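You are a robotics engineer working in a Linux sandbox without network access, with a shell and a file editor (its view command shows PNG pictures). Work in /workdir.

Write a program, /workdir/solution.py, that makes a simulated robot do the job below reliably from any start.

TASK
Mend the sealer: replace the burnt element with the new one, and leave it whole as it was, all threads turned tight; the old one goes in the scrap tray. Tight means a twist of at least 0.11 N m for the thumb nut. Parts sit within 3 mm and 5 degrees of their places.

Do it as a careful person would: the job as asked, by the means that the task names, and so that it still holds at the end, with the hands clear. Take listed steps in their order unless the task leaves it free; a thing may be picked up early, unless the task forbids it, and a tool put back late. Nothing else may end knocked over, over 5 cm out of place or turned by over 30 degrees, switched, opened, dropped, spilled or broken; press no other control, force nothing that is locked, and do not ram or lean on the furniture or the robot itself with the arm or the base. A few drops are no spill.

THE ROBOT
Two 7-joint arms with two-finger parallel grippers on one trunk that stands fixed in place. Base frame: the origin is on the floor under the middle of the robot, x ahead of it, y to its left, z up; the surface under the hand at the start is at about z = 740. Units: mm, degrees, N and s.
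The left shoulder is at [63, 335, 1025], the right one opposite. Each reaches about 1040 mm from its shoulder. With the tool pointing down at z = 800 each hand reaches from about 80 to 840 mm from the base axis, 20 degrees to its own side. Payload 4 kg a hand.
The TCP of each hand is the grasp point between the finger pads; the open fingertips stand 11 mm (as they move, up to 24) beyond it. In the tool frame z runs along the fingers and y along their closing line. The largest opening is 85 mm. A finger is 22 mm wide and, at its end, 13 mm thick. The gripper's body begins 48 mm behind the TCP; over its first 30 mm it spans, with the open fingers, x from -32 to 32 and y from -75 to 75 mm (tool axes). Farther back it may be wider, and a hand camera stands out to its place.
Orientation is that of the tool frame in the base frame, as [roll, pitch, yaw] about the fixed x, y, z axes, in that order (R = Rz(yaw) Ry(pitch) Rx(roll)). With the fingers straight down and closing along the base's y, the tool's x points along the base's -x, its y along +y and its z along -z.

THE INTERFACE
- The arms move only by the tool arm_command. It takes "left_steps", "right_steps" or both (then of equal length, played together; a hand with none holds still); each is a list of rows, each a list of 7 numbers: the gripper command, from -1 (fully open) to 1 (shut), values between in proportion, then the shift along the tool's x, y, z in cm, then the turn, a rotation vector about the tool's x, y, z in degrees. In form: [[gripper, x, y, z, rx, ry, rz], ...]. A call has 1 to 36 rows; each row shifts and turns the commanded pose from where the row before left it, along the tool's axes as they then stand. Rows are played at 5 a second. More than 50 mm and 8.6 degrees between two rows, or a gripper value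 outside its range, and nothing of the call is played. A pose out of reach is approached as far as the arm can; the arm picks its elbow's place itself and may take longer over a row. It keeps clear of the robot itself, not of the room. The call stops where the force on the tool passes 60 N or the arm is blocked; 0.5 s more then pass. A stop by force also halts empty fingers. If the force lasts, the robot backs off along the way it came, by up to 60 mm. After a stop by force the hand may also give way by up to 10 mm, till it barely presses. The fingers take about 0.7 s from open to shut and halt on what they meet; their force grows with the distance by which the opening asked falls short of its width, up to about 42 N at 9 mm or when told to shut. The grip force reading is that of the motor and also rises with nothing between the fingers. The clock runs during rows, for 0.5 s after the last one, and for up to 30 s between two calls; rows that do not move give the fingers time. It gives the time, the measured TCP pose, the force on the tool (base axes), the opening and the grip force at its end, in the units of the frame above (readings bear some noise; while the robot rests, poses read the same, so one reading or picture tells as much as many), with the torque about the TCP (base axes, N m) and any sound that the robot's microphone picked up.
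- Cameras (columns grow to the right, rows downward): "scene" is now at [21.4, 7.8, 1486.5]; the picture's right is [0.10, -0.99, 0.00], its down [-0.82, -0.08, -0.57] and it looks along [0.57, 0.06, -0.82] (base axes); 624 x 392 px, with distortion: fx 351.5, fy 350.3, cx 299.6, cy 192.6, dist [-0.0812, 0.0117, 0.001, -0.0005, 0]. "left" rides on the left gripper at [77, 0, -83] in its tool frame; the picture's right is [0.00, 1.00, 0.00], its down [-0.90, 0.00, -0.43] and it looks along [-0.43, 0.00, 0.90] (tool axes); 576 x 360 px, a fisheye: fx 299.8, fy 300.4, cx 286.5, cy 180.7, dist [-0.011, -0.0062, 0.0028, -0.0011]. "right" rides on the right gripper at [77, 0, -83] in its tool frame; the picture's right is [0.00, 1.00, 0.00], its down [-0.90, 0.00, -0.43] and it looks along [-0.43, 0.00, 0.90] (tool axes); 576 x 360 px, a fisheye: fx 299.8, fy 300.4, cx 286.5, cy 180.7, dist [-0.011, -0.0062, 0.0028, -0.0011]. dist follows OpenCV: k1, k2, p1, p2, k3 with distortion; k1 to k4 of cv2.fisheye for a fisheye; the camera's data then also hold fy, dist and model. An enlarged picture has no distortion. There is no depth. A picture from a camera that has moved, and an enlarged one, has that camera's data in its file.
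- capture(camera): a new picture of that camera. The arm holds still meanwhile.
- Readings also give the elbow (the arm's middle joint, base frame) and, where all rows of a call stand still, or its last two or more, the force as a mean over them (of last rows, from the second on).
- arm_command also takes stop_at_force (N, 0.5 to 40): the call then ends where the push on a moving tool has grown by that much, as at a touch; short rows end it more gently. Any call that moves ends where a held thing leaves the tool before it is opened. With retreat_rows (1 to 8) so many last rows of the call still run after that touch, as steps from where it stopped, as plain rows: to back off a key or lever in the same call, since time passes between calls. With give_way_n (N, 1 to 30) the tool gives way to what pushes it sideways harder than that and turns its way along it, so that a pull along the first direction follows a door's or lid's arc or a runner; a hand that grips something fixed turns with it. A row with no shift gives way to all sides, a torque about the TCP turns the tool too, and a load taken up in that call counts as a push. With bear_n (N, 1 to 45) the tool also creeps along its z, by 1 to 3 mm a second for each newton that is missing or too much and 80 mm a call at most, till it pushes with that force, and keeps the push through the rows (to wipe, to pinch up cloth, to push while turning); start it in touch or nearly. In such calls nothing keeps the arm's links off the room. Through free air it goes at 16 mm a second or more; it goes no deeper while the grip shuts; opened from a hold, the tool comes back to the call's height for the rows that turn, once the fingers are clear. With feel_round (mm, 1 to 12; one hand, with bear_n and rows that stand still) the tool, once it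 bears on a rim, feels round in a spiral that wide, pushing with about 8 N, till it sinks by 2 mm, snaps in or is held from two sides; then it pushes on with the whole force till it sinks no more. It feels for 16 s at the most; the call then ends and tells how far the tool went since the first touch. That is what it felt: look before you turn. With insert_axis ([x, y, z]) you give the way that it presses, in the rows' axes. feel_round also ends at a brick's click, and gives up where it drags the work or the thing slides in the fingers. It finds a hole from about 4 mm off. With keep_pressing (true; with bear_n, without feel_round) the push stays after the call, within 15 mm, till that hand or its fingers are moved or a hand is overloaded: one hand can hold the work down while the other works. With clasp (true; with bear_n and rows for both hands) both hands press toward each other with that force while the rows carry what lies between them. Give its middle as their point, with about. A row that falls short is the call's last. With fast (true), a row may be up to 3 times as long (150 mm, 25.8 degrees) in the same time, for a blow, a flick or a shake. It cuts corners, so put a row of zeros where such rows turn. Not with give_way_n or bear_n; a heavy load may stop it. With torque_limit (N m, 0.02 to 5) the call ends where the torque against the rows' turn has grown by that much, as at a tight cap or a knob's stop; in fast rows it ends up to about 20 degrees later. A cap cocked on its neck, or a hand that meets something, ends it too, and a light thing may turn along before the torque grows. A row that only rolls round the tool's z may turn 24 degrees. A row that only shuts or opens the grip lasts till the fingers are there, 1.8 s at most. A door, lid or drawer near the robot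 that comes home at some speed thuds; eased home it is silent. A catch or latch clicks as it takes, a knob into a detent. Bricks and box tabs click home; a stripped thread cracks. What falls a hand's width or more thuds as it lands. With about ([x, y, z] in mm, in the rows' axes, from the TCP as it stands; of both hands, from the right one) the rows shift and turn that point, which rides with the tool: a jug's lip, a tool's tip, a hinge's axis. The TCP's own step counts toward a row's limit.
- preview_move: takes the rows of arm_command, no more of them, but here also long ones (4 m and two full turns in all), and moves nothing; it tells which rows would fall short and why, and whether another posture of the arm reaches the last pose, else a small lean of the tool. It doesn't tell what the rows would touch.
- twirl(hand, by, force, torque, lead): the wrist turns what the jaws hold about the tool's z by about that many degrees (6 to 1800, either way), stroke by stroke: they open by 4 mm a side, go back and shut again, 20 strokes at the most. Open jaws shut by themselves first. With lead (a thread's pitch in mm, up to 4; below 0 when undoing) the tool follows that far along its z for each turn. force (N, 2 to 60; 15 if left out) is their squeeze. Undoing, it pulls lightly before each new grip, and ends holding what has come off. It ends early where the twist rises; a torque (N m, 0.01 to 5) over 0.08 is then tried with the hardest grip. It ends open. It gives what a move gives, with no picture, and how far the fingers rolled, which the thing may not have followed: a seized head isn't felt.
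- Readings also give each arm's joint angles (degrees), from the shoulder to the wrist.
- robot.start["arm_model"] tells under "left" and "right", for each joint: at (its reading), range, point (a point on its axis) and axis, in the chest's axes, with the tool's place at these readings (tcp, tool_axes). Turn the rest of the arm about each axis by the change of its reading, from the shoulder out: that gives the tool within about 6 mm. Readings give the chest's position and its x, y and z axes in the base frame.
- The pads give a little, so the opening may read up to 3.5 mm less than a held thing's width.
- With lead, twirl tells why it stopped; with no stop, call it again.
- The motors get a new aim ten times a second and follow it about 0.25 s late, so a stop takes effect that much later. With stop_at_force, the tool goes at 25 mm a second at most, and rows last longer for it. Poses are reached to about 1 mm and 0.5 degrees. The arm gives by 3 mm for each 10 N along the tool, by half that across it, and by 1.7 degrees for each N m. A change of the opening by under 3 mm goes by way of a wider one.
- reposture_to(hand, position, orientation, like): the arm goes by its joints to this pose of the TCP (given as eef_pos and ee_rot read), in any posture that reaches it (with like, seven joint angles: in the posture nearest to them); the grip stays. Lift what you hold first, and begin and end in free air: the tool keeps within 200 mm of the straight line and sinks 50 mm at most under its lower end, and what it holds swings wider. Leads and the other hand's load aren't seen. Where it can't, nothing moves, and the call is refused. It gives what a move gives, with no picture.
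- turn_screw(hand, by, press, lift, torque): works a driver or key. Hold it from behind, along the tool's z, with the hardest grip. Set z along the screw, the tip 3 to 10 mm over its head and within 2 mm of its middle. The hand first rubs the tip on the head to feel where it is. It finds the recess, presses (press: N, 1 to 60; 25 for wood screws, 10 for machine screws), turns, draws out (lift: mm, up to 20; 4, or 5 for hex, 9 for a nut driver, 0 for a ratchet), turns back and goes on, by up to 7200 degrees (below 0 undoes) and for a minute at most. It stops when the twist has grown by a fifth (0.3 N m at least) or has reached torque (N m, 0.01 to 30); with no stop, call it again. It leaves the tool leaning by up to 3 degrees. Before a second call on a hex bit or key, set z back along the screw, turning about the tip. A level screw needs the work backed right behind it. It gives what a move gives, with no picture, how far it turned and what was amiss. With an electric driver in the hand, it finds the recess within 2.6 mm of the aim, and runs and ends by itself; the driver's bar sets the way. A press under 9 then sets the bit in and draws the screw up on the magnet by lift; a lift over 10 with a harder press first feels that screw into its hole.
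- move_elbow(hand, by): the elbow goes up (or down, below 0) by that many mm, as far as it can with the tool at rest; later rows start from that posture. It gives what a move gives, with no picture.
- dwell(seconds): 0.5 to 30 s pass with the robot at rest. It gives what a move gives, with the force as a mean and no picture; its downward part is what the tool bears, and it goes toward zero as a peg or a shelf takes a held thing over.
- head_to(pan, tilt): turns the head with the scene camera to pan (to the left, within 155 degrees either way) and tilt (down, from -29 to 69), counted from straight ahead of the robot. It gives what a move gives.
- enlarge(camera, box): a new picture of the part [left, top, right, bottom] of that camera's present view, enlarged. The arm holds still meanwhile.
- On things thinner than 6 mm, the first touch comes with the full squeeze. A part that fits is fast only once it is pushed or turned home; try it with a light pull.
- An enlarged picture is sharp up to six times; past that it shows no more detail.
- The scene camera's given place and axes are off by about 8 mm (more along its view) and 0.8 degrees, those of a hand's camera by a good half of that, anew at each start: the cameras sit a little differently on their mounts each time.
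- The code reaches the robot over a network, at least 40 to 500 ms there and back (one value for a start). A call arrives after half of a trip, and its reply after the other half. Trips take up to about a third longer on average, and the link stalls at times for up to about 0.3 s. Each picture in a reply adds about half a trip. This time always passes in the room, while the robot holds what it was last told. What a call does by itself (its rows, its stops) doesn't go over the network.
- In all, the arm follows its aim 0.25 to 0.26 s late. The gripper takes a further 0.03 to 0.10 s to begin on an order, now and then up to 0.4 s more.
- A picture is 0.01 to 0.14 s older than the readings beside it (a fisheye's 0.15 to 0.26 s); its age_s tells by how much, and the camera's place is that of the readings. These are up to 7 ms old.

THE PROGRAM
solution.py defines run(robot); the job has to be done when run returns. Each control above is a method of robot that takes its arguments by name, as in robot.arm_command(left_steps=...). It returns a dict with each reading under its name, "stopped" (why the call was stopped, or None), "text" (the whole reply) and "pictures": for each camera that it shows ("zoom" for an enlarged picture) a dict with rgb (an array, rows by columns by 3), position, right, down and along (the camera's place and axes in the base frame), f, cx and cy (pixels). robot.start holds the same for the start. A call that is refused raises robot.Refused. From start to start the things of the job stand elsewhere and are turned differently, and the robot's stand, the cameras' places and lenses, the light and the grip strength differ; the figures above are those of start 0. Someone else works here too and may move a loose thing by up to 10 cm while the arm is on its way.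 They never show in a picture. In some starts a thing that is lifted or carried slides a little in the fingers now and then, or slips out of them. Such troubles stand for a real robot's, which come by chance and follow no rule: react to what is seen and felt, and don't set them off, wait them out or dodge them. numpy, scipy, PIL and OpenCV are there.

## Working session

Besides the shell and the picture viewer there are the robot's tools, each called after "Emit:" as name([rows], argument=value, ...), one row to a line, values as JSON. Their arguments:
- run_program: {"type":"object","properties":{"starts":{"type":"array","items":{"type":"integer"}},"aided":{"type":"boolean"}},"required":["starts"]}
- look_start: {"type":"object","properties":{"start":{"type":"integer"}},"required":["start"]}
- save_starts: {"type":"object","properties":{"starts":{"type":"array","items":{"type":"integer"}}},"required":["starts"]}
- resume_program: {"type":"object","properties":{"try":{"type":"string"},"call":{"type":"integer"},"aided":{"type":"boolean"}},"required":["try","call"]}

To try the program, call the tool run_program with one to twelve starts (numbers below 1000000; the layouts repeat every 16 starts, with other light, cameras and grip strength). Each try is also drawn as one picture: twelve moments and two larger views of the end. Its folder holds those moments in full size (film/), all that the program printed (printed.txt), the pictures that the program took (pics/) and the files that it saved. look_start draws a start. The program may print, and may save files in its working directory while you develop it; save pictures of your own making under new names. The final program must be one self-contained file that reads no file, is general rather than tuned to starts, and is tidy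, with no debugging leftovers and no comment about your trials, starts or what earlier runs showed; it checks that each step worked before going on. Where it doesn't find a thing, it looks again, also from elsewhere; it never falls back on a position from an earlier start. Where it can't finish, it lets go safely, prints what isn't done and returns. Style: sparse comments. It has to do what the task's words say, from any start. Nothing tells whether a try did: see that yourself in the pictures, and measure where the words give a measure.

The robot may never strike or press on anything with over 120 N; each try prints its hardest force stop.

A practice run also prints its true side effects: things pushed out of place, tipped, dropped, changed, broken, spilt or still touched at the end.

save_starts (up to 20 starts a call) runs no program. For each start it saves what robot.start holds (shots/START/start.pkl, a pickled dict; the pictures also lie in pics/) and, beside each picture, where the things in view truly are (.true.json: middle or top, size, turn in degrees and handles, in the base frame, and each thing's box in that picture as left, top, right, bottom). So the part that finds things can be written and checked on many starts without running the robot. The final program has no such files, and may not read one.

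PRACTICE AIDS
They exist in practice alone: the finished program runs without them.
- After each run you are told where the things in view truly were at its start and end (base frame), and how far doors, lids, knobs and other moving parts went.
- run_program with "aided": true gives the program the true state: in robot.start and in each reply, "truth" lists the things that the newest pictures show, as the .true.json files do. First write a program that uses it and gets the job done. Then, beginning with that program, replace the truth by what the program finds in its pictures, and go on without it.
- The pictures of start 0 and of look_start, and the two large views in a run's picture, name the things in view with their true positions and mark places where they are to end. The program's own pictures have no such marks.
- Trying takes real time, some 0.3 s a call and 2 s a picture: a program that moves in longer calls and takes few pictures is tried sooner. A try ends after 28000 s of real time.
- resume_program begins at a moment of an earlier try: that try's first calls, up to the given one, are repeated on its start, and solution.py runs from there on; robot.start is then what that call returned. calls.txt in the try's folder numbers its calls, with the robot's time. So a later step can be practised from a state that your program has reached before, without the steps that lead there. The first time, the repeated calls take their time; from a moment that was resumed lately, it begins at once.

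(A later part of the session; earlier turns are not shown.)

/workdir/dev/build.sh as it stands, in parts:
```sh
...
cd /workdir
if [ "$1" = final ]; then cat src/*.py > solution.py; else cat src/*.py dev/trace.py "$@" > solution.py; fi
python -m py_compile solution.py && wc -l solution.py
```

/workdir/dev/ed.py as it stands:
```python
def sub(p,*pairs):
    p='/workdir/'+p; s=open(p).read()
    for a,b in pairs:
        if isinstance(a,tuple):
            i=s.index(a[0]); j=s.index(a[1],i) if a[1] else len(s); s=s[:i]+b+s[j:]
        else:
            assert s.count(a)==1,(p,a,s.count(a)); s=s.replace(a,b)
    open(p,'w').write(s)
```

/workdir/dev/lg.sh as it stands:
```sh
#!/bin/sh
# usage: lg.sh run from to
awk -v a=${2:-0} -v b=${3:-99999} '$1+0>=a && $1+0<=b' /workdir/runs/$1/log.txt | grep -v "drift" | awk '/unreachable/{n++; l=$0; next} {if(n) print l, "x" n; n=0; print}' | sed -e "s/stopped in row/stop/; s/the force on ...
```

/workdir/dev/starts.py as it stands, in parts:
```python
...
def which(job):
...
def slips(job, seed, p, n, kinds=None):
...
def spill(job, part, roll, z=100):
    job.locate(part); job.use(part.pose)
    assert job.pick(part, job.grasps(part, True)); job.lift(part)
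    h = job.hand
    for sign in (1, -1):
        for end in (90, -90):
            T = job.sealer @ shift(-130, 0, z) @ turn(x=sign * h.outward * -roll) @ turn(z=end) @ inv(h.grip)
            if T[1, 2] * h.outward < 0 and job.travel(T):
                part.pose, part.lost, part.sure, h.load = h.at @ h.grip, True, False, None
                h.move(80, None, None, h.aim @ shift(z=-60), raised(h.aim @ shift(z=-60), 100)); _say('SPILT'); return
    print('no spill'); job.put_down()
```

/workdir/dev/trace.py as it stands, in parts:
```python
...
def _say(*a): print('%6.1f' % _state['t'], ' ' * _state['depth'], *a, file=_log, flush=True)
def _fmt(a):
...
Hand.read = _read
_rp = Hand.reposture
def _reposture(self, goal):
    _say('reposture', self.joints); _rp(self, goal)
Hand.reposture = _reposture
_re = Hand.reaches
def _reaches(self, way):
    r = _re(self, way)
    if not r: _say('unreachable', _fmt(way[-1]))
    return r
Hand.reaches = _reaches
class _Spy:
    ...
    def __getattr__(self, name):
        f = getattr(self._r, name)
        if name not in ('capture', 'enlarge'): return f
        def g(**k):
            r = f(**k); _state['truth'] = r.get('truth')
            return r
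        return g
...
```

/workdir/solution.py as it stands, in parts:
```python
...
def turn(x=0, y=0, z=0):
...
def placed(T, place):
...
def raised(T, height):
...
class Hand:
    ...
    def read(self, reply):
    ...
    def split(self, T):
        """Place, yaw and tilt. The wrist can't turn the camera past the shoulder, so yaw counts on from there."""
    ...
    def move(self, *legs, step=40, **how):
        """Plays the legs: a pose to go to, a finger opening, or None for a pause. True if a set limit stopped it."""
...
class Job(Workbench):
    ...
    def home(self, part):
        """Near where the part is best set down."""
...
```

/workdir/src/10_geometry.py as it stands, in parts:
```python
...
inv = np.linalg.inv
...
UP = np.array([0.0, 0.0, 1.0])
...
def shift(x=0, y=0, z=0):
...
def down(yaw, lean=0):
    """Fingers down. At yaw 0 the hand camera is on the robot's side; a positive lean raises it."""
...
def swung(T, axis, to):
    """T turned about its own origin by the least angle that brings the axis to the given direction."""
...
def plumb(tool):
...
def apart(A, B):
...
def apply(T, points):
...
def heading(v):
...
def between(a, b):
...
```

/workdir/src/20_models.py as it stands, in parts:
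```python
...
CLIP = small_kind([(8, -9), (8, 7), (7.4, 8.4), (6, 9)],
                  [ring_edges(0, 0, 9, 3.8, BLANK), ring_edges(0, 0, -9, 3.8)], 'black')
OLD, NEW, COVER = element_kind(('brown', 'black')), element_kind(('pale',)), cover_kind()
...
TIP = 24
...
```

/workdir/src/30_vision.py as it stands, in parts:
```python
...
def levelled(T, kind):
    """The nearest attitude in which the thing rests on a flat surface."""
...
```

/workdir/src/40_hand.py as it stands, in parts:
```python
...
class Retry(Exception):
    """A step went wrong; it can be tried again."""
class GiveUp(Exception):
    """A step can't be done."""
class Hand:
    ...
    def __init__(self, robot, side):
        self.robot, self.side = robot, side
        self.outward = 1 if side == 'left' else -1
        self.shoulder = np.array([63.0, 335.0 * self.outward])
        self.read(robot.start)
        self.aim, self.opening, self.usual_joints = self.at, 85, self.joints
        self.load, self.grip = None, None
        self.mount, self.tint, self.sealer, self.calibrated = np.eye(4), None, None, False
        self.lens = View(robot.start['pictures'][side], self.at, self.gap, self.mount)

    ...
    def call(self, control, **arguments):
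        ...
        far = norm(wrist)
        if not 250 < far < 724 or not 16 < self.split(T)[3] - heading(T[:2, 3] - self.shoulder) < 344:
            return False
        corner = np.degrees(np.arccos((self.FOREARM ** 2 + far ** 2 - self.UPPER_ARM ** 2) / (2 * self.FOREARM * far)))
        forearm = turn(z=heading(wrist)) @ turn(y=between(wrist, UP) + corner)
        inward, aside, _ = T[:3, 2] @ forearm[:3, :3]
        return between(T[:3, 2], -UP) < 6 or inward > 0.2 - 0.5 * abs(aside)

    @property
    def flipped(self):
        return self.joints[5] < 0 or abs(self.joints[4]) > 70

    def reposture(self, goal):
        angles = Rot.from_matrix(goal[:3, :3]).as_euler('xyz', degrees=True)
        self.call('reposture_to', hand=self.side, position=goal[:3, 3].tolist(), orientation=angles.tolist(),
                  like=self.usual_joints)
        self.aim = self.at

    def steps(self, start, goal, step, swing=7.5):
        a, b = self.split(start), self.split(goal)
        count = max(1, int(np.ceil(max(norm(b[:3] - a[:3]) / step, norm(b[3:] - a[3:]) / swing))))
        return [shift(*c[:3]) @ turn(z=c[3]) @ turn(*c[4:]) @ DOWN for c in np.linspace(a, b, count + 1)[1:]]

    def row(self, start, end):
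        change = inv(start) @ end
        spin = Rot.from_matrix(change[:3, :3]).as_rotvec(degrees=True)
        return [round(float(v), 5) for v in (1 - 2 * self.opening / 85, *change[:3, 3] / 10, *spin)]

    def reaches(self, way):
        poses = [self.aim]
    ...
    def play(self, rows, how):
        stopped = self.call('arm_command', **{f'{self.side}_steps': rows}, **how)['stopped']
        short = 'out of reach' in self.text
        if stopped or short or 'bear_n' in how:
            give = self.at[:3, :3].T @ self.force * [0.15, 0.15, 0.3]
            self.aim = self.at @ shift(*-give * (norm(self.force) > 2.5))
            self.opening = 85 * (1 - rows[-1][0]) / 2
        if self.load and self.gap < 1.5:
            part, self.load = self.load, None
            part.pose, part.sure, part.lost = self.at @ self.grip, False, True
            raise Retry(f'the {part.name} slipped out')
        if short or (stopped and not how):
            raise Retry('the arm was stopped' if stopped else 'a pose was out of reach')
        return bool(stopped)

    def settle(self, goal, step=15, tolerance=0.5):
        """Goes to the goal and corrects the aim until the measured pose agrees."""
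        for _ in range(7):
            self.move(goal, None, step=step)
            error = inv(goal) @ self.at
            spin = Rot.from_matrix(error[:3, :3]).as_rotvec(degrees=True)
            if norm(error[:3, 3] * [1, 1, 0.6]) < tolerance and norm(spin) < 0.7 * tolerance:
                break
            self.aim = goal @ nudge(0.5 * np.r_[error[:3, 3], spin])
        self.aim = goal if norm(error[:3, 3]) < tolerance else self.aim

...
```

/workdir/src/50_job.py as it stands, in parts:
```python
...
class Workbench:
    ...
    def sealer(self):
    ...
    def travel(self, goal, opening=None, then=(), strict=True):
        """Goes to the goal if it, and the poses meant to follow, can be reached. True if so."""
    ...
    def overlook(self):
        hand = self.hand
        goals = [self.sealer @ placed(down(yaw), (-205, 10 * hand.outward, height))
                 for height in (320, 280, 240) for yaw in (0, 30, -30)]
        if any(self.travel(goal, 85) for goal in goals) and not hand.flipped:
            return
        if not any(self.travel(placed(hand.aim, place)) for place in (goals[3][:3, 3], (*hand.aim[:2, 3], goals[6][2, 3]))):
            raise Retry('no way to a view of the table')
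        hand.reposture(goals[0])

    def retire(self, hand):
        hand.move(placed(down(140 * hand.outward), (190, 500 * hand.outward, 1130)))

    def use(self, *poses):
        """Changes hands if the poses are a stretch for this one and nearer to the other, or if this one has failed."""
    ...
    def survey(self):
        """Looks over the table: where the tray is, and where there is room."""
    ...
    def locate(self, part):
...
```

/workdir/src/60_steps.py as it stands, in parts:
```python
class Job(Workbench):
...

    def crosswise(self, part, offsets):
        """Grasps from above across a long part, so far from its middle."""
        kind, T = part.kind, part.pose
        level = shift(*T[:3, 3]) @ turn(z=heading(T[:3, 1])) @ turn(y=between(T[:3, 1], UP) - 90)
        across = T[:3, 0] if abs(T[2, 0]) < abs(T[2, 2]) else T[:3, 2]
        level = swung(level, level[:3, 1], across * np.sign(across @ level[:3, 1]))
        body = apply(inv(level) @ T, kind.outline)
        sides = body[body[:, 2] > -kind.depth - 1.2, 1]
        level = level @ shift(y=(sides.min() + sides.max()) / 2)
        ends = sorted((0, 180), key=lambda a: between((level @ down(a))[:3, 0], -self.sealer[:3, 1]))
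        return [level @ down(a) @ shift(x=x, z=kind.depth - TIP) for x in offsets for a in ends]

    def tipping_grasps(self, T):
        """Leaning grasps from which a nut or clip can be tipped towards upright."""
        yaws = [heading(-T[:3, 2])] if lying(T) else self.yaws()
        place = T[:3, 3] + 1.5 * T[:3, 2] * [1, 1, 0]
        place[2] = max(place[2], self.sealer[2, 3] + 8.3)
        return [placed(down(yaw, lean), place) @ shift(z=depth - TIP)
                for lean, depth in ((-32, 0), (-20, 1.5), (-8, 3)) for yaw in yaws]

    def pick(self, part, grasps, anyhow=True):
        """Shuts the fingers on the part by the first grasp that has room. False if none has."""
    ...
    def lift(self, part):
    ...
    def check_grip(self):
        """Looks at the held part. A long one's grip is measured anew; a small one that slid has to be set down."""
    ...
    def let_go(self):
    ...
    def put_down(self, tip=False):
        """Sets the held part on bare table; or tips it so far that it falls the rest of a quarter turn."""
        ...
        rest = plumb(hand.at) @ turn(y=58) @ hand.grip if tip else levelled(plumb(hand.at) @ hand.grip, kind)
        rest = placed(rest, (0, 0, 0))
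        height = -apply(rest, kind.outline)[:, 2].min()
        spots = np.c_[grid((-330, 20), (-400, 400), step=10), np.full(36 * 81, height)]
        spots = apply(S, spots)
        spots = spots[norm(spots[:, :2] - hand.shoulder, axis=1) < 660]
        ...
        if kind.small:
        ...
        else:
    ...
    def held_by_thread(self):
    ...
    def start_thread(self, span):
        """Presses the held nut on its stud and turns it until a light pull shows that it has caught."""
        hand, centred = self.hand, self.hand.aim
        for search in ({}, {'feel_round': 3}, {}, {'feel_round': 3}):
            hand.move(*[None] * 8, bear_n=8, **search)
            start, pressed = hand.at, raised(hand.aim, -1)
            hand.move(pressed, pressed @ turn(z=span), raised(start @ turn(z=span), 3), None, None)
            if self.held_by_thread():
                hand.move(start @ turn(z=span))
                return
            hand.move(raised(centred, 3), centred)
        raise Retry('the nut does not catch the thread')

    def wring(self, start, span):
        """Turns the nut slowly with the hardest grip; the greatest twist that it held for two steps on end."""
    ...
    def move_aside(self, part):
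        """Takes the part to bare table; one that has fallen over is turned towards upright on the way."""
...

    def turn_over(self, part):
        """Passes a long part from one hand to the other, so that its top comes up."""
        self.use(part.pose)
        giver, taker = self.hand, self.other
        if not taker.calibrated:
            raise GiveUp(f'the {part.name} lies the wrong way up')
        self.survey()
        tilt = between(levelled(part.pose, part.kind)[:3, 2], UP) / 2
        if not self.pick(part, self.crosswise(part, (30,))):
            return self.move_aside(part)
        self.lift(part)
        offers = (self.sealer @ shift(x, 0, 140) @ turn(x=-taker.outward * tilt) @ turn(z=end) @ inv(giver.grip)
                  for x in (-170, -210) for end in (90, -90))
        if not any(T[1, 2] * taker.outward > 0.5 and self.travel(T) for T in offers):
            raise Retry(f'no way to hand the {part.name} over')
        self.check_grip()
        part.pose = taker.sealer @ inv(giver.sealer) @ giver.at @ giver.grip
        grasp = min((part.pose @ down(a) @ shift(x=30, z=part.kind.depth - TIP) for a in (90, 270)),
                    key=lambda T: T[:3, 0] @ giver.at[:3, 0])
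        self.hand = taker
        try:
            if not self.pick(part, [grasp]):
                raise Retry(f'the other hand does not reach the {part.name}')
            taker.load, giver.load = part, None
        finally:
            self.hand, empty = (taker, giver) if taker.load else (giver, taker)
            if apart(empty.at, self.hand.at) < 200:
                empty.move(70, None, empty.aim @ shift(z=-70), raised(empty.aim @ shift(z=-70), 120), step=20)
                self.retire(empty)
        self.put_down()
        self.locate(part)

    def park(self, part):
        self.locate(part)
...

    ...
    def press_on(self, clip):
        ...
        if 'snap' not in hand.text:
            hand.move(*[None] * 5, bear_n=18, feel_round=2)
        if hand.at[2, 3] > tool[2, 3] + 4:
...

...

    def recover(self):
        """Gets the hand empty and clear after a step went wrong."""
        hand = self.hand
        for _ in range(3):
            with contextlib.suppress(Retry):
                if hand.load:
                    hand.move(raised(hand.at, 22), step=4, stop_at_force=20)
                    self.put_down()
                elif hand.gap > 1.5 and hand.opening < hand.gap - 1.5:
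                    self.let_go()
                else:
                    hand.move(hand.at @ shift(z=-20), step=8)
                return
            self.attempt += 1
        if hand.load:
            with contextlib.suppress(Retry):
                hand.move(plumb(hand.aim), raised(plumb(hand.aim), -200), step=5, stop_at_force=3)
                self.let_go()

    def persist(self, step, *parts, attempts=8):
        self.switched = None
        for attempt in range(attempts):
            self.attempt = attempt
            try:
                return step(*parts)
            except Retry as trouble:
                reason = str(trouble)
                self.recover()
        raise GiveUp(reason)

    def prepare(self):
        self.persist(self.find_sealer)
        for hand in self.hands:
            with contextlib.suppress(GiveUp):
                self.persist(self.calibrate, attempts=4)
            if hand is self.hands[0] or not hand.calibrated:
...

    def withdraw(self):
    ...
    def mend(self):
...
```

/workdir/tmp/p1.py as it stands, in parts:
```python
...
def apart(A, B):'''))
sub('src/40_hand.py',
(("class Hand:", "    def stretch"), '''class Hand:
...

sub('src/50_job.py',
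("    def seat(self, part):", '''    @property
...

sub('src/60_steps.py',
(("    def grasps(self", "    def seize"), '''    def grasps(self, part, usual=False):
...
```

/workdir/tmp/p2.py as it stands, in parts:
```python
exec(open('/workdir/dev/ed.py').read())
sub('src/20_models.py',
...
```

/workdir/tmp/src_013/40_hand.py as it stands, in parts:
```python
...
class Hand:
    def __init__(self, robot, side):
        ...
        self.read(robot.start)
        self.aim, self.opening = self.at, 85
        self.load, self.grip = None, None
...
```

```bash
cd /workdir && sed -i 's/    run,n=f.split(.\/.)\[-2\],int(f\[-7:-4\]); r=RC(run,n); F.clear(); t=time.time()/    run,n=f.split("\/")[-2],int(f[-7:-4])\n    if os.environ.get("K") and pickle.load(open(f,"rb"))["kind"] not in os.environ["K"]: continue\n    r=RC(run,n); F.clear(); t=time.time()/' tmp/e1.py && (K="COVER" python tmp/e1.py '015*' > tmp/o1 & K="NEW OLD" python tmp/e1.py '015_start[0145]' '015_start12' '015_start2' > tmp/o2; wait); cut -c1-140 tmp/o1 tmp/o2
```

```text
0150 27 COVER <-49.9 -260.2 6.7 y0.1 z0.0@9> q0.75 s0.99 fl0.66 | o0.64 s0.58 z86 7.6s [-11.9  -0.8   0.5] 0
0150 61 COVER <-0.8 -0.3 64.1 y-0.0 z0.0@-54> q0.76 s1.00 fl0.69 | o0.41 s0.99 z162 7.0s [-0.7  0.3  4. ] 0
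0151 28 COVER <-64.3 -267.2 6.3 y0.6 z0.0@-87> q0.79 s0.99 fl0.73 | o0.53 s0.95 z180 7.0s [-11.8  -0.8   1.6] 0
0151 65 COVER <-0.8 -0.6 64.6 y-0.0 z0.0@-121> q0.76 s1.00 fl0.74 | o0.55 s0.95 z179 6.7s [1.5 0.3 4.3] 0
01514 27 COVER <-129.9 157.7 6.5 y-180.5 z0.0@-8> q0.75 s0.99 fl0.67 | o0.52 s0.93 z179 7.1s [10.8  0.6  1. ] 0
0153 27 COVER <-185.2 34.6 10.0 y-101.9 z2.0@-163> q0.73 s0.99 fl0.57 | o0.68 s0.57 z85 7.0s [ 2.4 11.4  1. ] 2
0153 31 COVER <-161.4 22.5 10.6 y89.1 z174.9@80> q0.71 s0.98 fl0.56 | o0.39 s0.77 z86 6.7s [ 0.6 11.5  1.5] 175
0154 27 COVER <-50.0 -260.6 7.1 y-0.2 z0.0@-5> q0.68 s0.99 fl0.61 | o0.41 s0.94 z179 7.1s [-11.   -0.6   0.4] 0
0154 60 COVER <-0.8 -0.8 65.4 y0.1 z0.0@-4> q0.65 s0.99 fl0.62 | o0.37 s0.98 z159 7.3s [0.7 1.  3.2] 0
0155 27 COVER <-51.0 -259.6 6.9 y-0.7 z0.0@144> q0.73 s0.99 fl0.68 | o0.51 s0.94 z179 7.7s [-11.5  -0.5   1. ] 0
0155 66 COVER <-0.5 -0.7 64.9 y-0.0 z0.0@-30> q0.74 s1.00 fl0.69 | o0.67 s0.57 z87 7.8s [ 0.8 -0.3  3.3] 0
0157 27 COVER <-49.2 -260.6 6.1 y0.1 z0.0@41> q0.74 s0.99 fl0.69 | o0.47 s0.97 z162 7.9s [-11.7  -0.2   1.3] 0
0158 26 COVER <-49.2 -260.9 6.5 y-0.1 z0.0@-1> q0.72 s0.99 fl0.66 | o0.44 s0.95 z158 8.3s [-11.3  -0.1   0.9] 0
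0158 30 COVER <-184.5 -34.3 29.2 y-212.3 z171.1@86> q0.63 s0.96 fl0.27 | o0.23 s0.90 z30 8.1s [-9.7  6.8  1.2] 171
0158 35 COVER <-49.9 -259.1 6.6 y-179.9 z180.0@-14> q0.66 s0.99 fl0.64 | o0.56 s0.49 z88 8.6s [-11.6  -0.    0.8] 180
0158 39 COVER <-127.9 161.0 7.1 y-0.3 z180.0@20> q0.62 s0.98 fl0.61 | o0.58 s0.54 z90 7.9s [11.   0.7  0.3] 180
0158 44 COVER <-59.3 -250.4 7.3 y-179.7 z180.0@21> q0.67 s0.98 fl0.62 | o0.55 s0.51 z88 7.4s [-11.1   0.3   0.1] 180
0158 48 COVER <-130.7 159.2 7.1 y-0.6 z180.0@-143> q0.68 s0.98 fl0.64 | o0.51 s0.56 z88 6.9s [11.2  0.2  0.7] 180
0158 52 COVER <-70.2 340.9 7.5 y-0.1 z180.0@-9> q0.60 s0.97 fl0.59 | o0.54 s0.49 z82 7.2s [11.4 -0.   0.3] 180
0150 15 NEW <-200.2 183.8 16.3 y-0.0 z0.0@179> q0.71 s0.94 fl0.71 | o0.62 s0.51 z97 5.4s [-0.2  0.2 -0.3] 0
0150 41 OLD <-201.5 -146.3 6.6 y-1.0 z0.0@-9> q0.78 s0.86 fl0.76 | o0.74 s0.38 z95 5.7s [-0.1  0.3 -0.5] 0
0150 45 NEW <-0.8 0.3 68.7 y0.0 z0.0@166> q0.78 s0.92 fl0.78 | o0.64 s0.42 z88 5.2s [-0.6 -0.2 -0.7] 0
0151 15 NEW <-197.3 186.9 16.1 y-0.0 z0.0@-3> q0.68 s0.94 fl0.67 | o0.59 s0.51 z98 5.5s [-0.1 -0.4  0.3] 0
0151 42 OLD <-201.5 -145.7 6.0 y-180.0 z0.0@-18> q0.80 s0.86 fl0.74 | o0.70 s0.42 z95 5.4s [-0.3  0.1  0.9] 0
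0151 46 NEW <0.7 0.3 68.5 y-0.0 z0.0@-64> q0.72 s0.93 fl0.68 | o0.76 s0.48 z96 5.2s [ 0.  -0.5  0.5] 0
01512 15 NEW <-200.4 183.6 15.8 y-0.0 z0.0@-180> q0.70 s0.93 fl0.70 | o0.41 s0.93 z177 5.3s [-0.3  0.2  0.4] 0
01512 18 NEW <-119.7 89.5 2.3 y-0.7 z0.0@176> q0.68 s0.93 fl0.67 | o0.66 s0.51 z96 5.3s [-0.3 -0.1 -0.1] 0
01512 22 NEW None q0.34 s0.49 fl0.01 | o0.18 s0.43 z6 5.3s [  4.2 -14.2  15.9] 0
01512 27 NEW <-236.0 91.4 4.9 y44.6 z24.0@-135> q0.79 s0.85 fl0.50 | o0.36 s0.83 z174 5.6s [-0.4 -0.4  0.2] 23
0152 15 NEW <-200.2 184.1 16.7 y-0.1 z0.0@13> q0.72 s0.93 fl0.69 | o0.64 s0.50 z96 5.6s [ 0.1  0.1 -0.2] 0
0152 18 NEW <-120.6 59.3 2.2 y-0.4 z0.0@-1> q0.73 s0.95 fl0.69 | o0.72 s0.51 z97 5.7s [0.  0.3 0.3] 0
0152 21 NEW <-119.6 59.5 2.3 y-0.1 z0.0@-0> q0.72 s0.95 fl0.69 | o0.72 s0.52 z97 5.8s [0.1 0.  0.2] 0
0154 15 NEW <-197.9 185.9 17.4 y-0.0 z0.0@-165> q0.69 s0.93 fl0.69 | o0.64 s0.50 z97 5.7s [-0.   0.3 -1.9] 0
0154 41 OLD <-200.3 -149.1 6.5 y0.1 z0.0@175> q0.82 s0.85 fl0.78 | o0.73 s0.37 z94 5.7s [ 0.4 -0.4  0. ] 0
0154 45 NEW <-0.1 0.5 68.7 y-0.4 z0.0@180> q0.76 s0.95 fl0.76 | o0.72 s0.53 z99 5.4s [-0.  -0.3 -0.1] 0
0155 15 NEW <-198.2 185.6 16.5 y-0.0 z0.0@162> q0.75 s0.92 fl0.73 | o0.64 s0.50 z96 5.9s [ 0.2  0.2 -0.3] 0
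0155 42 OLD <-202.2 -146.2 8.4 y0.4 z0.0@-26> q0.74 s0.83 fl0.64 | o0.74 s0.34 z96 5.3s [ 0.8  0.  -2.2] 0
0155 46 NEW <-199.9 185.5 16.4 y0.3 z0.0@2> q0.72 s0.91 fl0.70 | o0.63 s0.49 z96 6.6s [-0.2 -0.7 -0.3] 0
0155 50 NEW <-201.0 185.3 16.3 y-0.7 z0.0@-0> q0.77 s0.92 fl0.77 | o0.62 s0.49 z96 6.2s [ 1.   0.5 -0.1] 0
0155 54 NEW <-0.1 -0.9 68.2 y0.5 z0.0@179> q0.76 s0.90 fl0.76 | o0.68 s0.44 z94 5.7s [ 0.3 -0.1  0. ] 0
```

```bash
cd /workdir && for r in 0 4 1 5; do echo "== $r"; dev/lg.sh 015_start$r | awk '/start_thread [0-9]/{print g; print p; f=1} f{print} /tighten|!!/{f=0} {p=$0} /grip \[/{g=$0} /^ *[0-9.]+ +\[|wring ->/{print}' | cut -c1-105; done; dev/lg.sh 015_start0 985 1075 | grep -v " fit "; dev/lg.sh 015_start0 1305 1365
```

```text
== 0
 765.5 v48 grip [-0. 0. -0.] [ 0. -0. -0.] q 0.39 true nut [ 0.2 -0.7 0.2] tilt 0
 777.4 ~ <-0.5 103.5 101.5 y-225.3 z179.8@45> [ 0.1 0.1 -0.1] tz 0.06 gap 18.6 ['stop 12 : force
 777.4 start_thread 90 L 
 792.6 ~ <-0.8 103.8 101.0 y-225.3 z179.1@-5> [-1.5 1.3 7.3] tz 0.05 gap 17.7 ['stop 8 : it sank and bear
 796.3 tighten <-0.0 104.0 97.0 y-225.0 z180.0@0> 90 L 
 952.7 [1, 1, 2, 2, 0, -1, -2, 3, -2, -1, 5, 9, 13, 17, 23, 27]
 952.7 wring -> 0.25
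1055.2 v56 grip [-0.2 -0. -0.1] [ 0. -0. 0.] q 0.41 true nut [ 0.4 -0.3 -0.4] tilt 0
1066.8 ~ <-1.1 -103.9 101.9 y-225.2 z179.7@45> [-0.4 -0.4 0. ] tz -0.03 gap 17.3 ['stop 11 : force
1066.8 start_thread 90 R 
1081.7 ~ <-1.6 -104.7 102.0 y-224.7 z178.4@42> [ 0.3 -1.6 7.4] tz 0.00 gap 17.3 ['stop 8 : it sank and be
1085.4 tighten <0.0 -104.0 97.0 y-225.0 z180.0@0> 90 R 
1254.5 [2, 4, 1, -1, -3, 2, 11, 12, 14, 10, 7, -4, 8, 15, 23, 26]
1254.5 wring -> 0.24
== 4
 722.8 v48 grip [0. 0. 0.] [-0. 0. 0.] q 0.40 true nut [ 0.6 -0.9 0.1] tilt 1
 726.8 ~ <-0.6 103.4 101.1 y-236.8 z179.8@-83> [-0.6 0.3 -0.1] tz -0.01 gap 17.6 ['stop 9 : force
 726.8 start_thread 66 R 
 738.0 ~ <-1.0 102.9 101.0 y-236.3 z178.4@19> [-2.1 -0.6 7.2] tz 0.00 gap 17.6 ['stop 8 : it sank and bea
 741.2 tighten <0.0 104.0 97.0 y-237.0 z180.0@0> 66 R 
 924.6 [1, -2, 3, 0, 1, 2, 2, 8, 9, 8, 1, -1, 3, 11, 21, 29]
 924.6 wring -> 0.25
 952.6 v52 grip [ 0. -0. 0.] [-0. 0. 0.] q 0.42 true nut [ 0.3 -0.6 0.5] tilt 0
 957.0 ~ <-0.2 -103.2 101.7 y-224.7 z179.9@45> [-0.2 -0.7 0.9] tz -0.02 gap 17.6 ['stop 12 : force
 957.0 start_thread 90 R 
 972.5 ~ <-0.8 -103.5 101.9 y-224.8 z178.7@17> [-0.9 1.2 7.5] tz 0.02 gap 17.6 ['stop 8 : it sank and bea
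 975.9 tighten <0.0 -104.0 97.0 y-225.0 z180.0@0> 90 R 
1124.5 [1, 1, 5, 8, 0, -2, 4, 6, 16, 14, 8, -3, 0, 11, 26, 27]
1124.5 wring -> 0.27
== 1
 810.9 v49 grip [-0.9 -0. -0.7] [-0. 0. 0.] q 0.39 true nut [ 1.6 -1.3 0.2] tilt 1
 822.9 ~ <-0.2 103.7 101.9 y-225.2 z179.7@116> [-0.4 -0.1 -0.3] tz 0.01 gap 17.7 ['stop 9 : force
 822.9 start_thread 66 R 
 845.5 ~ <-0.6 104.4 100.3 y-225.1 z179.3@-101> [-0.2 -0.1 7.5] tz -0.02 gap 17.7 ['stop 8 : it sank and 
 849.0 tighten <0.0 104.0 97.0 y-225.0 z180.0@0> 66 R 
1062.9 [-2, 1, -1, 0, -2, -1, 8, 13, 20, 4, 5, -3, 12, 24, 16, 41]
1062.9 wring -> 0.28
 810.9 v49 grip [-0.9 -0. -0.7] [-0. 0. 0.] q 0.39 true nut [ 1.6 -1.3 0.2] tilt 1
1129.4 fit (<-1.2 -103.3 82.6 y-0.2 z0.0@-67> 0.56) 
1137.4 start_thread 90 R 
1197.2 !! start_thread the nut does not catch the thread
1249.4 v60 grip [-0.2 0. -0.2] [ 0. -0. 0.] q 0.43 true nut [ 0.4 -0.9 0.8] tilt 1
1255.5 ~ <-0.6 -104.1 100.7 y-224.9 z179.8@162> [-0.3 1.2 0.4] tz 0.01 gap 17.7 ['stop 11 : force
1255.5 start_thread 90 R 
1261.8 tighten <0.0 -104.0 97.0 y-225.0 z180.0@0> 90 R 
1422.9 [-1, 1, 0, -1, 4, 8, 0, -2, 0, 1, 4, 12, 12, 17, 12, 36]
1422.9 wring -> 0.24
== 5
 842.4 v57 grip [-0.2 -0. -0.1] [0. 0. 0.] q 0.38 true nut [ 1.1 -0.4 -0.7] tilt 1
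 848.3 ~ <0.3 104.1 101.9 y-224.9 z179.7@154> [-1.1 2.6 0.6] tz 0.03 gap 17.6 ['stop 11 : force
 848.3 start_thread 90 L 
 862.9 ~ <0.6 103.8 101.9 y-225.2 z179.3@-169> [0. 2.4 7.7] tz 0.01 gap 17.6 ['stop 8 : it sank and bears
 866.7 tighten <0.0 104.0 97.0 y-225.0 z180.0@0> 90 L 
1037.0 [0, -1, 0, 0, 0, 1, 16, 10, 10, 12, 3, -4, 11, 24, 15, 28]
1037.0 wring -> 0.22
1091.3 v61 grip [-0.7 -0. -0.5] [-0. -0. -0.] q 0.37 true nut [0.7 0.1 0.5] tilt 0
1098.2 ~ <0.9 -104.0 100.4 y-225.0 z180.0@-135> [-0.4 -0.2 0.1] tz -0.01 gap 17.4 ['stop 10 : force
1098.2 start_thread 90 R 
1113.3 ~ <-0.1 -104.4 100.4 y-224.8 z178.9@35> [0. 0.2 7.5] tz -0.01 gap 17.4 ['stop 8 : it sank and bear
1117.1 tighten <0.0 -104.0 97.0 y-225.0 z180.0@0> 90 R 
1278.0 [3, 0, -10, -3, -2, -3, -1, 13, 12, 10, 2, 1, -1, 17, 22, 25]
1278.0 wring -> 0.23
 996.0 lift nut-104 R j-59,61,58
 998.0 stroke nut-104 -> (<0.0 -104.0 96.2 y45.0 z180.0@0> <0.0 -104.0 96.2 y-225.0 z180.0@0> 90)
1007.5 check_grip R 
1007.5 !! check_grip the thumb nut slid in the fingers
1007.5 v52 grip [-1.3 0. -0.9] [-0. 0. 0.] q 0.39 true nut [ 1. -1.7 1.2] tilt 0
1007.5 recover R 
1010.0 put_down R 
1014.3 lower <-160.0 29.8 25.9 y90.0 z180.0@0> R 
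1018.2 ~ <-160.0 30.3 24.3 y-269.9 z180.0@-180> [-0.5 0.3 0.6] tz -0.01 gap 17.8 ['stop 7 : force
1018.2 let_go R j1,-2,40
1020.1 screw_on nut-104 R 
1020.1 inspect nut-104 <-160.0 30.5 5.9 y-269.9 z0.0@0> R 
1026.8 v53 best (<-159.9 29.9 8.7 y-0.1 z2.9@176> 0.60) flat 0.65 other 0.40 true nut [-0.5 0.3 -1.5] tilt 0
1026.8 inspect -> <-160.1 29.9 8.5 y0.2 z0.0@-1>
1026.8 fetch nut-104 . R 
1035.4 seize nut-104 <-160.1 29.9 27.2 y-90.0 z180.0@0> R 
1046.5 lift nut-104 R j-42,45,51
1048.6 stroke nut-104 -> (<0.0 -104.0 96.2 y45.0 z180.0@0> <0.0 -104.0 96.2 y-225.0 z180.0@0> 90)
1055.2 check_grip R 
1055.2 v56 grip [-0.2 -0. -0.1] [ 0. -0. 0.] q 0.41 true nut [ 0.4 -0.3 -0.4] tilt 0
1055.2 fetch -> <0.0 -104.0 77.5 y-225.0 z0.0@0>
1055.2 stroke nut-104 -> (<0.0 -104.0 96.2 y45.0 z180.0@0> <0.0 -104.0 96.2 y-225.0 z180.0@0> 90)
1066.8 ~ <-1.1 -103.9 101.9 y-225.2 z179.7@45> [-0.4 -0.4 0. ] tz -0.03 gap 17.3 ['stop 11 : force
1066.8 start_thread 90 R 
1305.6 ~ <-2.3 0.0 88.8 y89.9 z177.0@-28> [0.5 0. 0.4] tz 0.03 gap 22.6 ['stop 17 : force
1305.6 let_go R j13,-8,60
1307.5 inspect cover <-1.4 -0.4 67.8 y-0.1 z0.1@115> R 
1312.4 v61 best (<-0.9 -0.3 64.8 y0.1 z1.5@22> 0.76) flat 0.70 other 0.66 true element [-0.5 0.2 3.4] tilt 0
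1312.4 inspect -> <-0.8 -0.3 64.1 y-0.0 z0.0@-129>
1312.4 press_on clip-50 R 
1312.4 fetch clip-50 R 
1321.5 seize clip-50 <-110.4 -50.5 27.7 y-180.0 z180.0@0> R 
1321.5 fit (<-110.5 -50.5 9.0 y0.0 z0.0@177> -0.00) 
1321.5 fit (<-114.4 -50.9 9.0 y0.0 z0.0@177> -0.00) 
1321.5 !! seize the cover clip is not where it was
1321.5 recover R 
1323.5 press_on clip-50 R 
1323.5 inspect clip-50 <-110.4 -50.5 9.0 y0.0 z0.0@177> R 
1333.3 v64 best (<-76.6 -46.9 12.6 y-71.2 z92.6@-71> 0.05) flat 0.02 other 0.03 true clip [-21.9 62. -3.4] tilt 0
1333.3 survey R 
1340.9 inspect clip-50 <-97.4 15.6 7.4 y-263.1 z0.0@0> R 
1353.9 v67 best (<-98.5 15.2 8.9 y-263.1 z0.4@166> 0.60) flat 0.58 other 0.45 true clip [ 0.1 -0.1 0.3] tilt 0
1353.9 inspect -> <-98.5 15.2 8.9 y-263.3 z0.0@151>
1353.9 fetch clip-50 R 
```

```bash
cd /workdir && awk '$2>=722 && $2<=742' runs/015_start4/calls.txt | tr '\n' ';'; cat src/*.py > solution.py; cat >> solution.py <<'E'

class H(Hand):
    def __init__(self, robot, side):
        self.robot, self.side = robot, side
        self.outward = -1; self.shoulder = np.array([63.0, -335.0])
        self.read(robot.start); self.aim, self.opening, self.load = self.at, 0, None
def run(robot):
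    np.set_printoptions(precision=1, suppress=True)
    h = H(robot, 'right'); home = h.at; span = 66
    S = lambda: '%s z%.1f' % (h.force, h.at[2, 3] - home[2, 3])
    def goto(T):
        for _ in range(2):
            h.aim = h.at; h.move(T, None, None)
    for trial, variant in enumerate('abcdabcdbcd'):
        out = variant
        if variant == 'a':
            h.move(*[None] * 8, bear_n=8); out += ' bear ' + S()
            if trial == 0: print([l for l in h.text.split('\n') if not l.startswith(('left', 'chest', 'head', 'right_j', 'right_e'))])
            h.move(None, None, None); out += ' after ' + S()
            start, pressed = h.at, raised(h.aim, -1)
            h.move(pressed, pressed @ turn(z=span), None, None); out += ' turned ' + S()
        else:
            h.move(*[None] * 4, h.aim @ turn(z=span / 2), h.aim @ turn(z=span), None, None, bear_n={'b': 8, 'c': 15, 'd': 4}[variant]); out += ' turned ' + S()
            h.move(None, None, None); out += ' after ' + S()
        T = placed(home @ turn(z=span), h.at[:3, 3])
        h.move(raised(T, 3), None, None); out += ' pull ' + S()
        caught = h.force[2] < -2.5
        h.move(T, T @ turn(z=-span), None)
        if caught: h.move(T @ turn(z=-span - 15), raised(T @ turn(z=-span - 15), 3), None, None); out += ' undo ' + S()
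        print(caught, out)
        if h.force[2] < -2.5:
            h.move(T @ turn(z=-span - 15), 28, T, 0, T @ turn(z=-span), raised(T @ turn(z=-span), 3), None, None); print('  more', S())
        goto(raised(home, 6)); h.move(raised(home, -5), step=1.2, stop_at_force=3)
E
```

```text
304 722.8 s arm_command;305 722.8 s enlarge;306 724.4 s arm_command;307 726.8 s arm_command;308 728.9 s arm_command;309 731.4 s arm_command;310 733.2 s arm_command;311 738.0 s arm_command;312 740.4 s arm_command;313 741.2 s arm_command;
```

Emit:
resume_program(try="015_start4", call=307)

```text
start 4: the program ran to its end; ended at 868 s after 79 calls; force stops 0; side effects: strip nut a is still touched; picture: runs/017_start4/film.png
truly, at the start (base frame, mm): new element middle [435.0, 75.0, 756.0], turned -90.0 degrees; element cover middle [622.0, -110.0, 805.0], turned -90.0 degrees; thumb nut middle [634.0, -6.0, 818.0], turned -90.0 degrees; cover clip middle [609.0, -60.0, 810.0], turned -90.0 degrees; thumb nut middle [634.0, -214.0, 818.0], turned -90.0 degrees; cover clip middle [609.0, -160.0, 810.0], turned -90.0 degrees; burnt element middle [634.0, -110.0, 808.0], turned -90.0 degrees; scrap tray top [435.0, -255.0, 744.0], turned -90.0 degrees
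truly, at the end (base frame, mm): new element middle [634.0, -109.0, 808.0], turned -90.0 degrees; element cover middle [571.0, -371.0, 747.0], turned -91.0 degrees; thumb nut middle [634.0, -6.0, 822.0], turned -35.0 degrees; cover clip middle [525.0, -59.0, 749.0], turned -90.0 degrees; thumb nut middle [523.0, -220.0, 747.0], turned 24.0 degrees; cover clip middle [524.0, -158.0, 749.0], turned -90.0 degrees; burnt element middle [432.0, -258.0, 746.0], turned -90.0 degrees; scrap tray top [435.0, -255.0, 744.0], turned -90.0 degrees; leaflet middle [872.0, -91.0, 873.0], turned -101.0 degrees; scrap tray middle [435.0, -255.0, 752.0], turned -90.0 degrees; brake collar middle [625.0, 355.0, 748.0], turned -90.0 degrees; hand nut middle [700.0, 390.0, 752.0], turned -90.0 degrees; hardboard flange middle [475.0, 390.0, 761.0], turned -90.0 degrees; bronze bush middle [635.0, 430.0, 747.0], turned -90.0 degrees
['t: 724.8', 'right_force: [-5.5, -2.0, 5.2]', 'right_mean force: [-3.8, -1.25, 6.3]', 'right_wrist_torque: [-0.08, 0.08, 0.0]', 'right_finger_gap: 17.7', 'right_grip_force: 31.5', "right joints allow a turn about the tool's z of: [100.0, -280.0]"]
False a bear [-3.8 -1.2  6.3] z-0.5 after [-5.3 -1.8  6.4] z-0.5 turned [-7.8 -1.8  8.6] z-0.8 pull [-1.4 -0.2  1.3] z-0.8
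False b turned [-4.8 -2.2  8. ] z-0.7 after [-4.6 -2.3  8.4] z-0.7 pull [ 0.1 -0.3 -0.1] z-0.6
False c turned [-4.5 -1.8 14.7] z-0.9 after [-4.  -1.6 14.6] z-0.9 pull [0.2 2.3 5.5] z-0.9
False d turned [1. 2. 4.] z-0.9 after [0.3 2.  4.4] z-0.9 pull [ 2.1  3.1 -2.5] z-0.9
False a bear [2.8 1.8 6.7] z-0.9 after [2.7 1.4 8. ] z-1.0 turned [-1.5 -0.9  9.8] z-1.2 pull [2.4 2.  1. ] z-1.2
False b turned [ 0.8 -0.1  7.7] z-1.6 after [-0.1 -0.6  7.7] z-1.6 pull [0.6 0.2 0.4] z-1.6
False c turned [-2.7 -2.9 15.1] z-1.9 after [-2.7 -2.9 14.9] z-1.9 pull [ 1.1 -0.2  4.5] z-1.9
False d turned [ 0.9 -0.1  3.8] z-2.2 after [ 1.4 -0.3  3.2] z-2.2 pull [ 2.5  0.5 -1.2] z-2.2
False b turned [ 0.8 -0.7  7.8] z-2.3 after [ 0.8 -0.9  7.7] z-2.4 pull [2.4 0.4 1.6] z-2.3
False c turned [-0.5 -2.3 14.5] z-2.4 after [ 0.  -2.6 14.7] z-2.4 pull [ 1.  -1.1  5.4] z-2.3
False d turned [3.4 0.2 3.1] z-2.6 after [ 3.6 -0.   3.8] z-2.6 pull [ 3.4  0.4 -0.8] z-2.6
```

```bash
cd /workdir && cat > tmp/p3.py <<'E'
exec(open('/workdir/dev/ed.py').read())
sub('src/40_hand.py',
("self.aim, self.opening, self.usual_joints = self.at, 85, self.joints", "self.aim, self.opening = self.at, 85"),
(("    @property\n    def flipped", "    def steps"), '''    @property
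    def contorted(self):
        return abs(self.joints[2]) > 60 or abs(self.joints[4]) > 50 or self.joints[5] < 0

    def straighten(self, goal):
        """Goes to the goal by the joints, into the usual posture with the elbow up."""
        bearing = heading(goal[:2, 3] - self.shoulder)
        usual = [-self.outward * bearing, 15, 0, 80, 0, 85, self.outward * (180 + bearing - self.split(goal)[3])]
        angles = Rot.from_matrix(goal[:3, :3]).as_euler('xyz', degrees=True)
        self.call('reposture_to', hand=self.side, position=goal[:3, 3].tolist(), orientation=angles.tolist(),
                  like=[float(a) for a in usual])
        self.aim = self.at

'''),
("        if stopped or short or 'bear_n' in how:", "        if stopped or short:"),
("    def settle(self", '''    def feel(self, force, radius):
        """Feels round until the load sinks onto its post, and then eases off."""
        self.move(*[None] * 5, bear_n=force, feel_round=radius)
        for _ in range(6):
            self.aim = self.at
            if abs(self.force[2]) > 1.5:
                self.move(raised(self.aim, 0.45 * self.force[2]), None, None)
        self.aim = self.at

    def settle(self'''))
sub('src/50_job.py',
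(("        if any(self.travel(goal, 85) for goal in goals) and not", "    def retire"), '''        if not any(self.travel(goal, 85) for goal in goals):
            places = goals[3][:3, 3], (*hand.aim[:2, 3], goals[6][2, 3])
            if not any(self.travel(placed(hand.aim, place)) for place in places):
                raise Retry('no way to a view of the table')
            hand.straighten(goals[0])
        elif hand.contorted:
            with contextlib.suppress(Retry):
                hand.straighten(hand.aim)

'''))
sub('src/60_steps.py',
(("    def crosswise", "    def tipping_grasps"), '''    def crosswise(self, part, offsets):
        """Grasps from above across a long part, so far from its middle: square to it, or else plumb and higher."""
        kind, T = part.kind, part.pose
        level = shift(*T[:3, 3]) @ turn(z=heading(T[:3, 1]))
        sloped = level @ turn(y=between(T[:3, 1], UP) - 90)
        across = T[:3, 0] if abs(T[2, 0]) < abs(T[2, 2]) else T[:3, 2]
        square = swung(sloped, sloped[:3, 1], across * np.sign(across @ sloped[:3, 1]))
        ends = sorted((0, 180), key=lambda a: between((level @ down(a))[:3, 0], -self.sealer[:3, 1]))
        grasps = []
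        for frame, depth in ((square, kind.depth), (sloped, kind.depth), (sloped, kind.depth - 1.5)):
            body = apply(inv(frame) @ T, kind.outline)
            sides = body[body[:, 2] > -kind.depth - 1.2, 1]
            middle = frame @ shift(y=(sides.min() + sides.max()) / 2)
            grasps += [middle @ down(a) @ shift(x=x, z=depth - TIP) for x in offsets for a in ends]
        return grasps

'''),
("        rest = placed(rest, (0, 0, 0))\n", '''        rest = placed(rest, (0, 0, 0))
        if between(hand.aim[:3, 2], -UP) > 40:
            self.travel(plumb(hand.aim))
'''),
(("        hand, centred = self.hand, self.hand.aim\n", "        raise Retry('the nut does not catch"), '''        hand, centred = self.hand, self.hand.aim
        for attempt in range(4):
            if attempt % 2:
                hand.feel(8, 3)
            start, turned = hand.aim, hand.aim @ turn(z=span)
            hand.move(raised(start, -4.5), None, raised(turned, -4.5), raised(turned, 5), None, None)
            if self.held_by_thread():
                hand.move(turned)
                return
            hand.move(raised(centred, 5))
            hand.move(raised(centred, -5), step=1.2, stop_at_force=3)
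'''),
("            hand.move(*[None] * 5, bear_n=18, feel_round=2)", "            hand.feel(18, 2)"),
(("    def turn_over", "    def park(self"), '''    def turn_over(self, part):
        """Passes a long part from one hand to the other, so that its top comes up."""
        self.use(part.pose)
        giver, taker = self.hand, self.other
        if not taker.calibrated:
            raise GiveUp(f'the {part.name} lies the wrong way up')
        self.survey()
        top = levelled(part.pose, part.kind)[:3, 2]
        if not self.pick(part, [T for T in self.crosswise(part, (30,)) if T[:3, 1] @ top * taker.outward < 0.5]):
            return self.move_aside(part)
        self.lift(part)
        offer = self.sealer @ shift(-150, 0, 140) @ turn(x=taker.outward * between(top, UP) / 2) @ down(180) @ shift(z=-TIP)
        if not (self.travel(plumb(offer)) and self.travel(offer)):
            raise Retry(f'no way to hand the {part.name} over')
        self.check_grip()
        part.pose = taker.sealer @ inv(giver.sealer) @ giver.at @ giver.grip
        grasp = max((part.pose @ down(a) @ shift(x=-30, z=part.kind.depth - TIP) for a in (90, 270)), key=lambda T: T[0, 0])
        self.hand = taker
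        try:
            if not (self.travel(shift(y=140 * taker.outward, z=30) @ plumb(grasp)) and self.pick(part, [grasp])):
                raise Retry(f'the other hand does not reach the {part.name}')
            taker.load, giver.load = part, None
        finally:
            self.hand, empty = (taker, giver) if taker.load else (giver, taker)
            if apart(empty.at, self.hand.at) < 250:
                away = empty.aim @ shift(z=-60)
                aside = shift(y=80 * empty.outward, z=30) @ plumb(away)
                empty.move(70, None, away, aside, raised(aside, 120), step=20)
                self.retire(empty)
        self.put_down()
        self.locate(part)

'''),
(("    def recover", "    def prepare"), '''    def recover(self):
        """Gets the hand empty and clear after a step went wrong."""
        hand = self.hand
        for _ in range(3):
            with contextlib.suppress(Retry):
                if hand.load:
                    hand.move(raised(hand.at, 22), step=4, stop_at_force=20)
                    self.put_down()
                elif hand.gap > 1.5 and hand.opening < hand.gap - 1.5:
                    self.let_go()
                else:
                    hand.move(hand.at @ shift(z=-20), step=8)
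                break
            self.attempt += 1
        with contextlib.suppress(Retry):
            if hand.load:
                hand.move(plumb(hand.aim), raised(plumb(hand.aim), -200), step=5, stop_at_force=3)
                self.let_go()
            if self.sealer is not None:
                self.overlook()

    def persist(self, step, *parts, attempts=8):
        self.switched = None
        for attempt in range(attempts):
            self.attempt = attempt
            try:
                return step(*parts)
            except Retry as trouble:
                reason = str(trouble)
                self.recover()
                for part in parts:
                    part.sure = False
        raise GiveUp(reason)

'''))
sub('dev/trace.py', ("_rp = Hand.reposture","_rp = Hand.straighten"), ("Hand.reposture = _reposture","Hand.straighten = _reposture"),
 ("_say('reposture', self.joints); _rp(self, goal)", "_say('reposture', self.joints); _rp(self, goal); _say('now', self.joints)"),
 ("    r = _re(self, way)\n    if not r: _say('unreachable', _fmt(way[-1]))", "    r = _re(self, way)\n    if not r: _say('unreachable', _fmt(way[-1]), _state.get('pv', '')[:110].replace('\\n', ' '))"),
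 ("        if name not in ('capture', 'enlarge'): return f\n", "        if name == 'preview_move':\n            def p(**k):\n                r = f(**k); _state['pv'] = r['text']; return r\n            return p\n        if name not in ('capture', 'enlarge'): return f\n"))
sub('dev/starts.py', (("    for sign in (1, -1):", "    print('no spill')"), '''    T = job.sealer @ shift(-130, 0, z) @ turn(x=-h.outward * roll) @ down(180) @ shift(z=-TIP)
    if job.travel(raised(plumb(T), 20)) and job.travel(T):
        part.pose, part.lost, part.sure, h.load = h.at @ h.grip, True, False, None
        a = h.aim @ shift(z=-60)
        h.move(80, None, None, a, raised(plumb(a), 40)); _say('SPILT'); return
'''))
E
python tmp/p3.py && grep -n "fast" src/*.py; cat > dev/sc1.py <<'E'
def MAIN(job):
    k = which(job)
    if k in (2, 12, 11):
        job.prepare()
        for roll in (100, 104):
            spill(job, job.new, roll, 135); job.persist(job.park, job.new)
        job.withdraw()
    elif k in (3, 8, 9):
        job.prepare()
        for c in job.clips: job.persist(job.park, c)
        for roll in (95, 70):
            spill(job, job.cover, roll, 120); job.persist(job.park, job.cover)
        job.persist(job.lay_on, job.cover)
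        job.withdraw()
    else:
        if k not in (14,): slips(job, k + 100, 0.35, 3, (CLIP, COVER, OLD, NEW) if k in (6, 13) else None)
        job.mend()
E
dev/build.sh dev/starts.py dev/sc1.py
```

```text
src/50_job.py:11:        self.fast = False  # turned tight or clicked home
src/60_steps.py:61:        part.sure = part.fast = False
1711 solution.py
```

```bash
cd /workdir && python - <<'E'
exec(open('/workdir/dev/ed.py').read())
sub('src/50_job.py',("        self.fast = False  # turned tight or clicked home\n",""))
sub('src/60_steps.py',("part.sure = part.fast = False","part.sure = False"))
E
dev/build.sh dev/starts.py dev/sc1.py
```

```text
1710 solution.py
```

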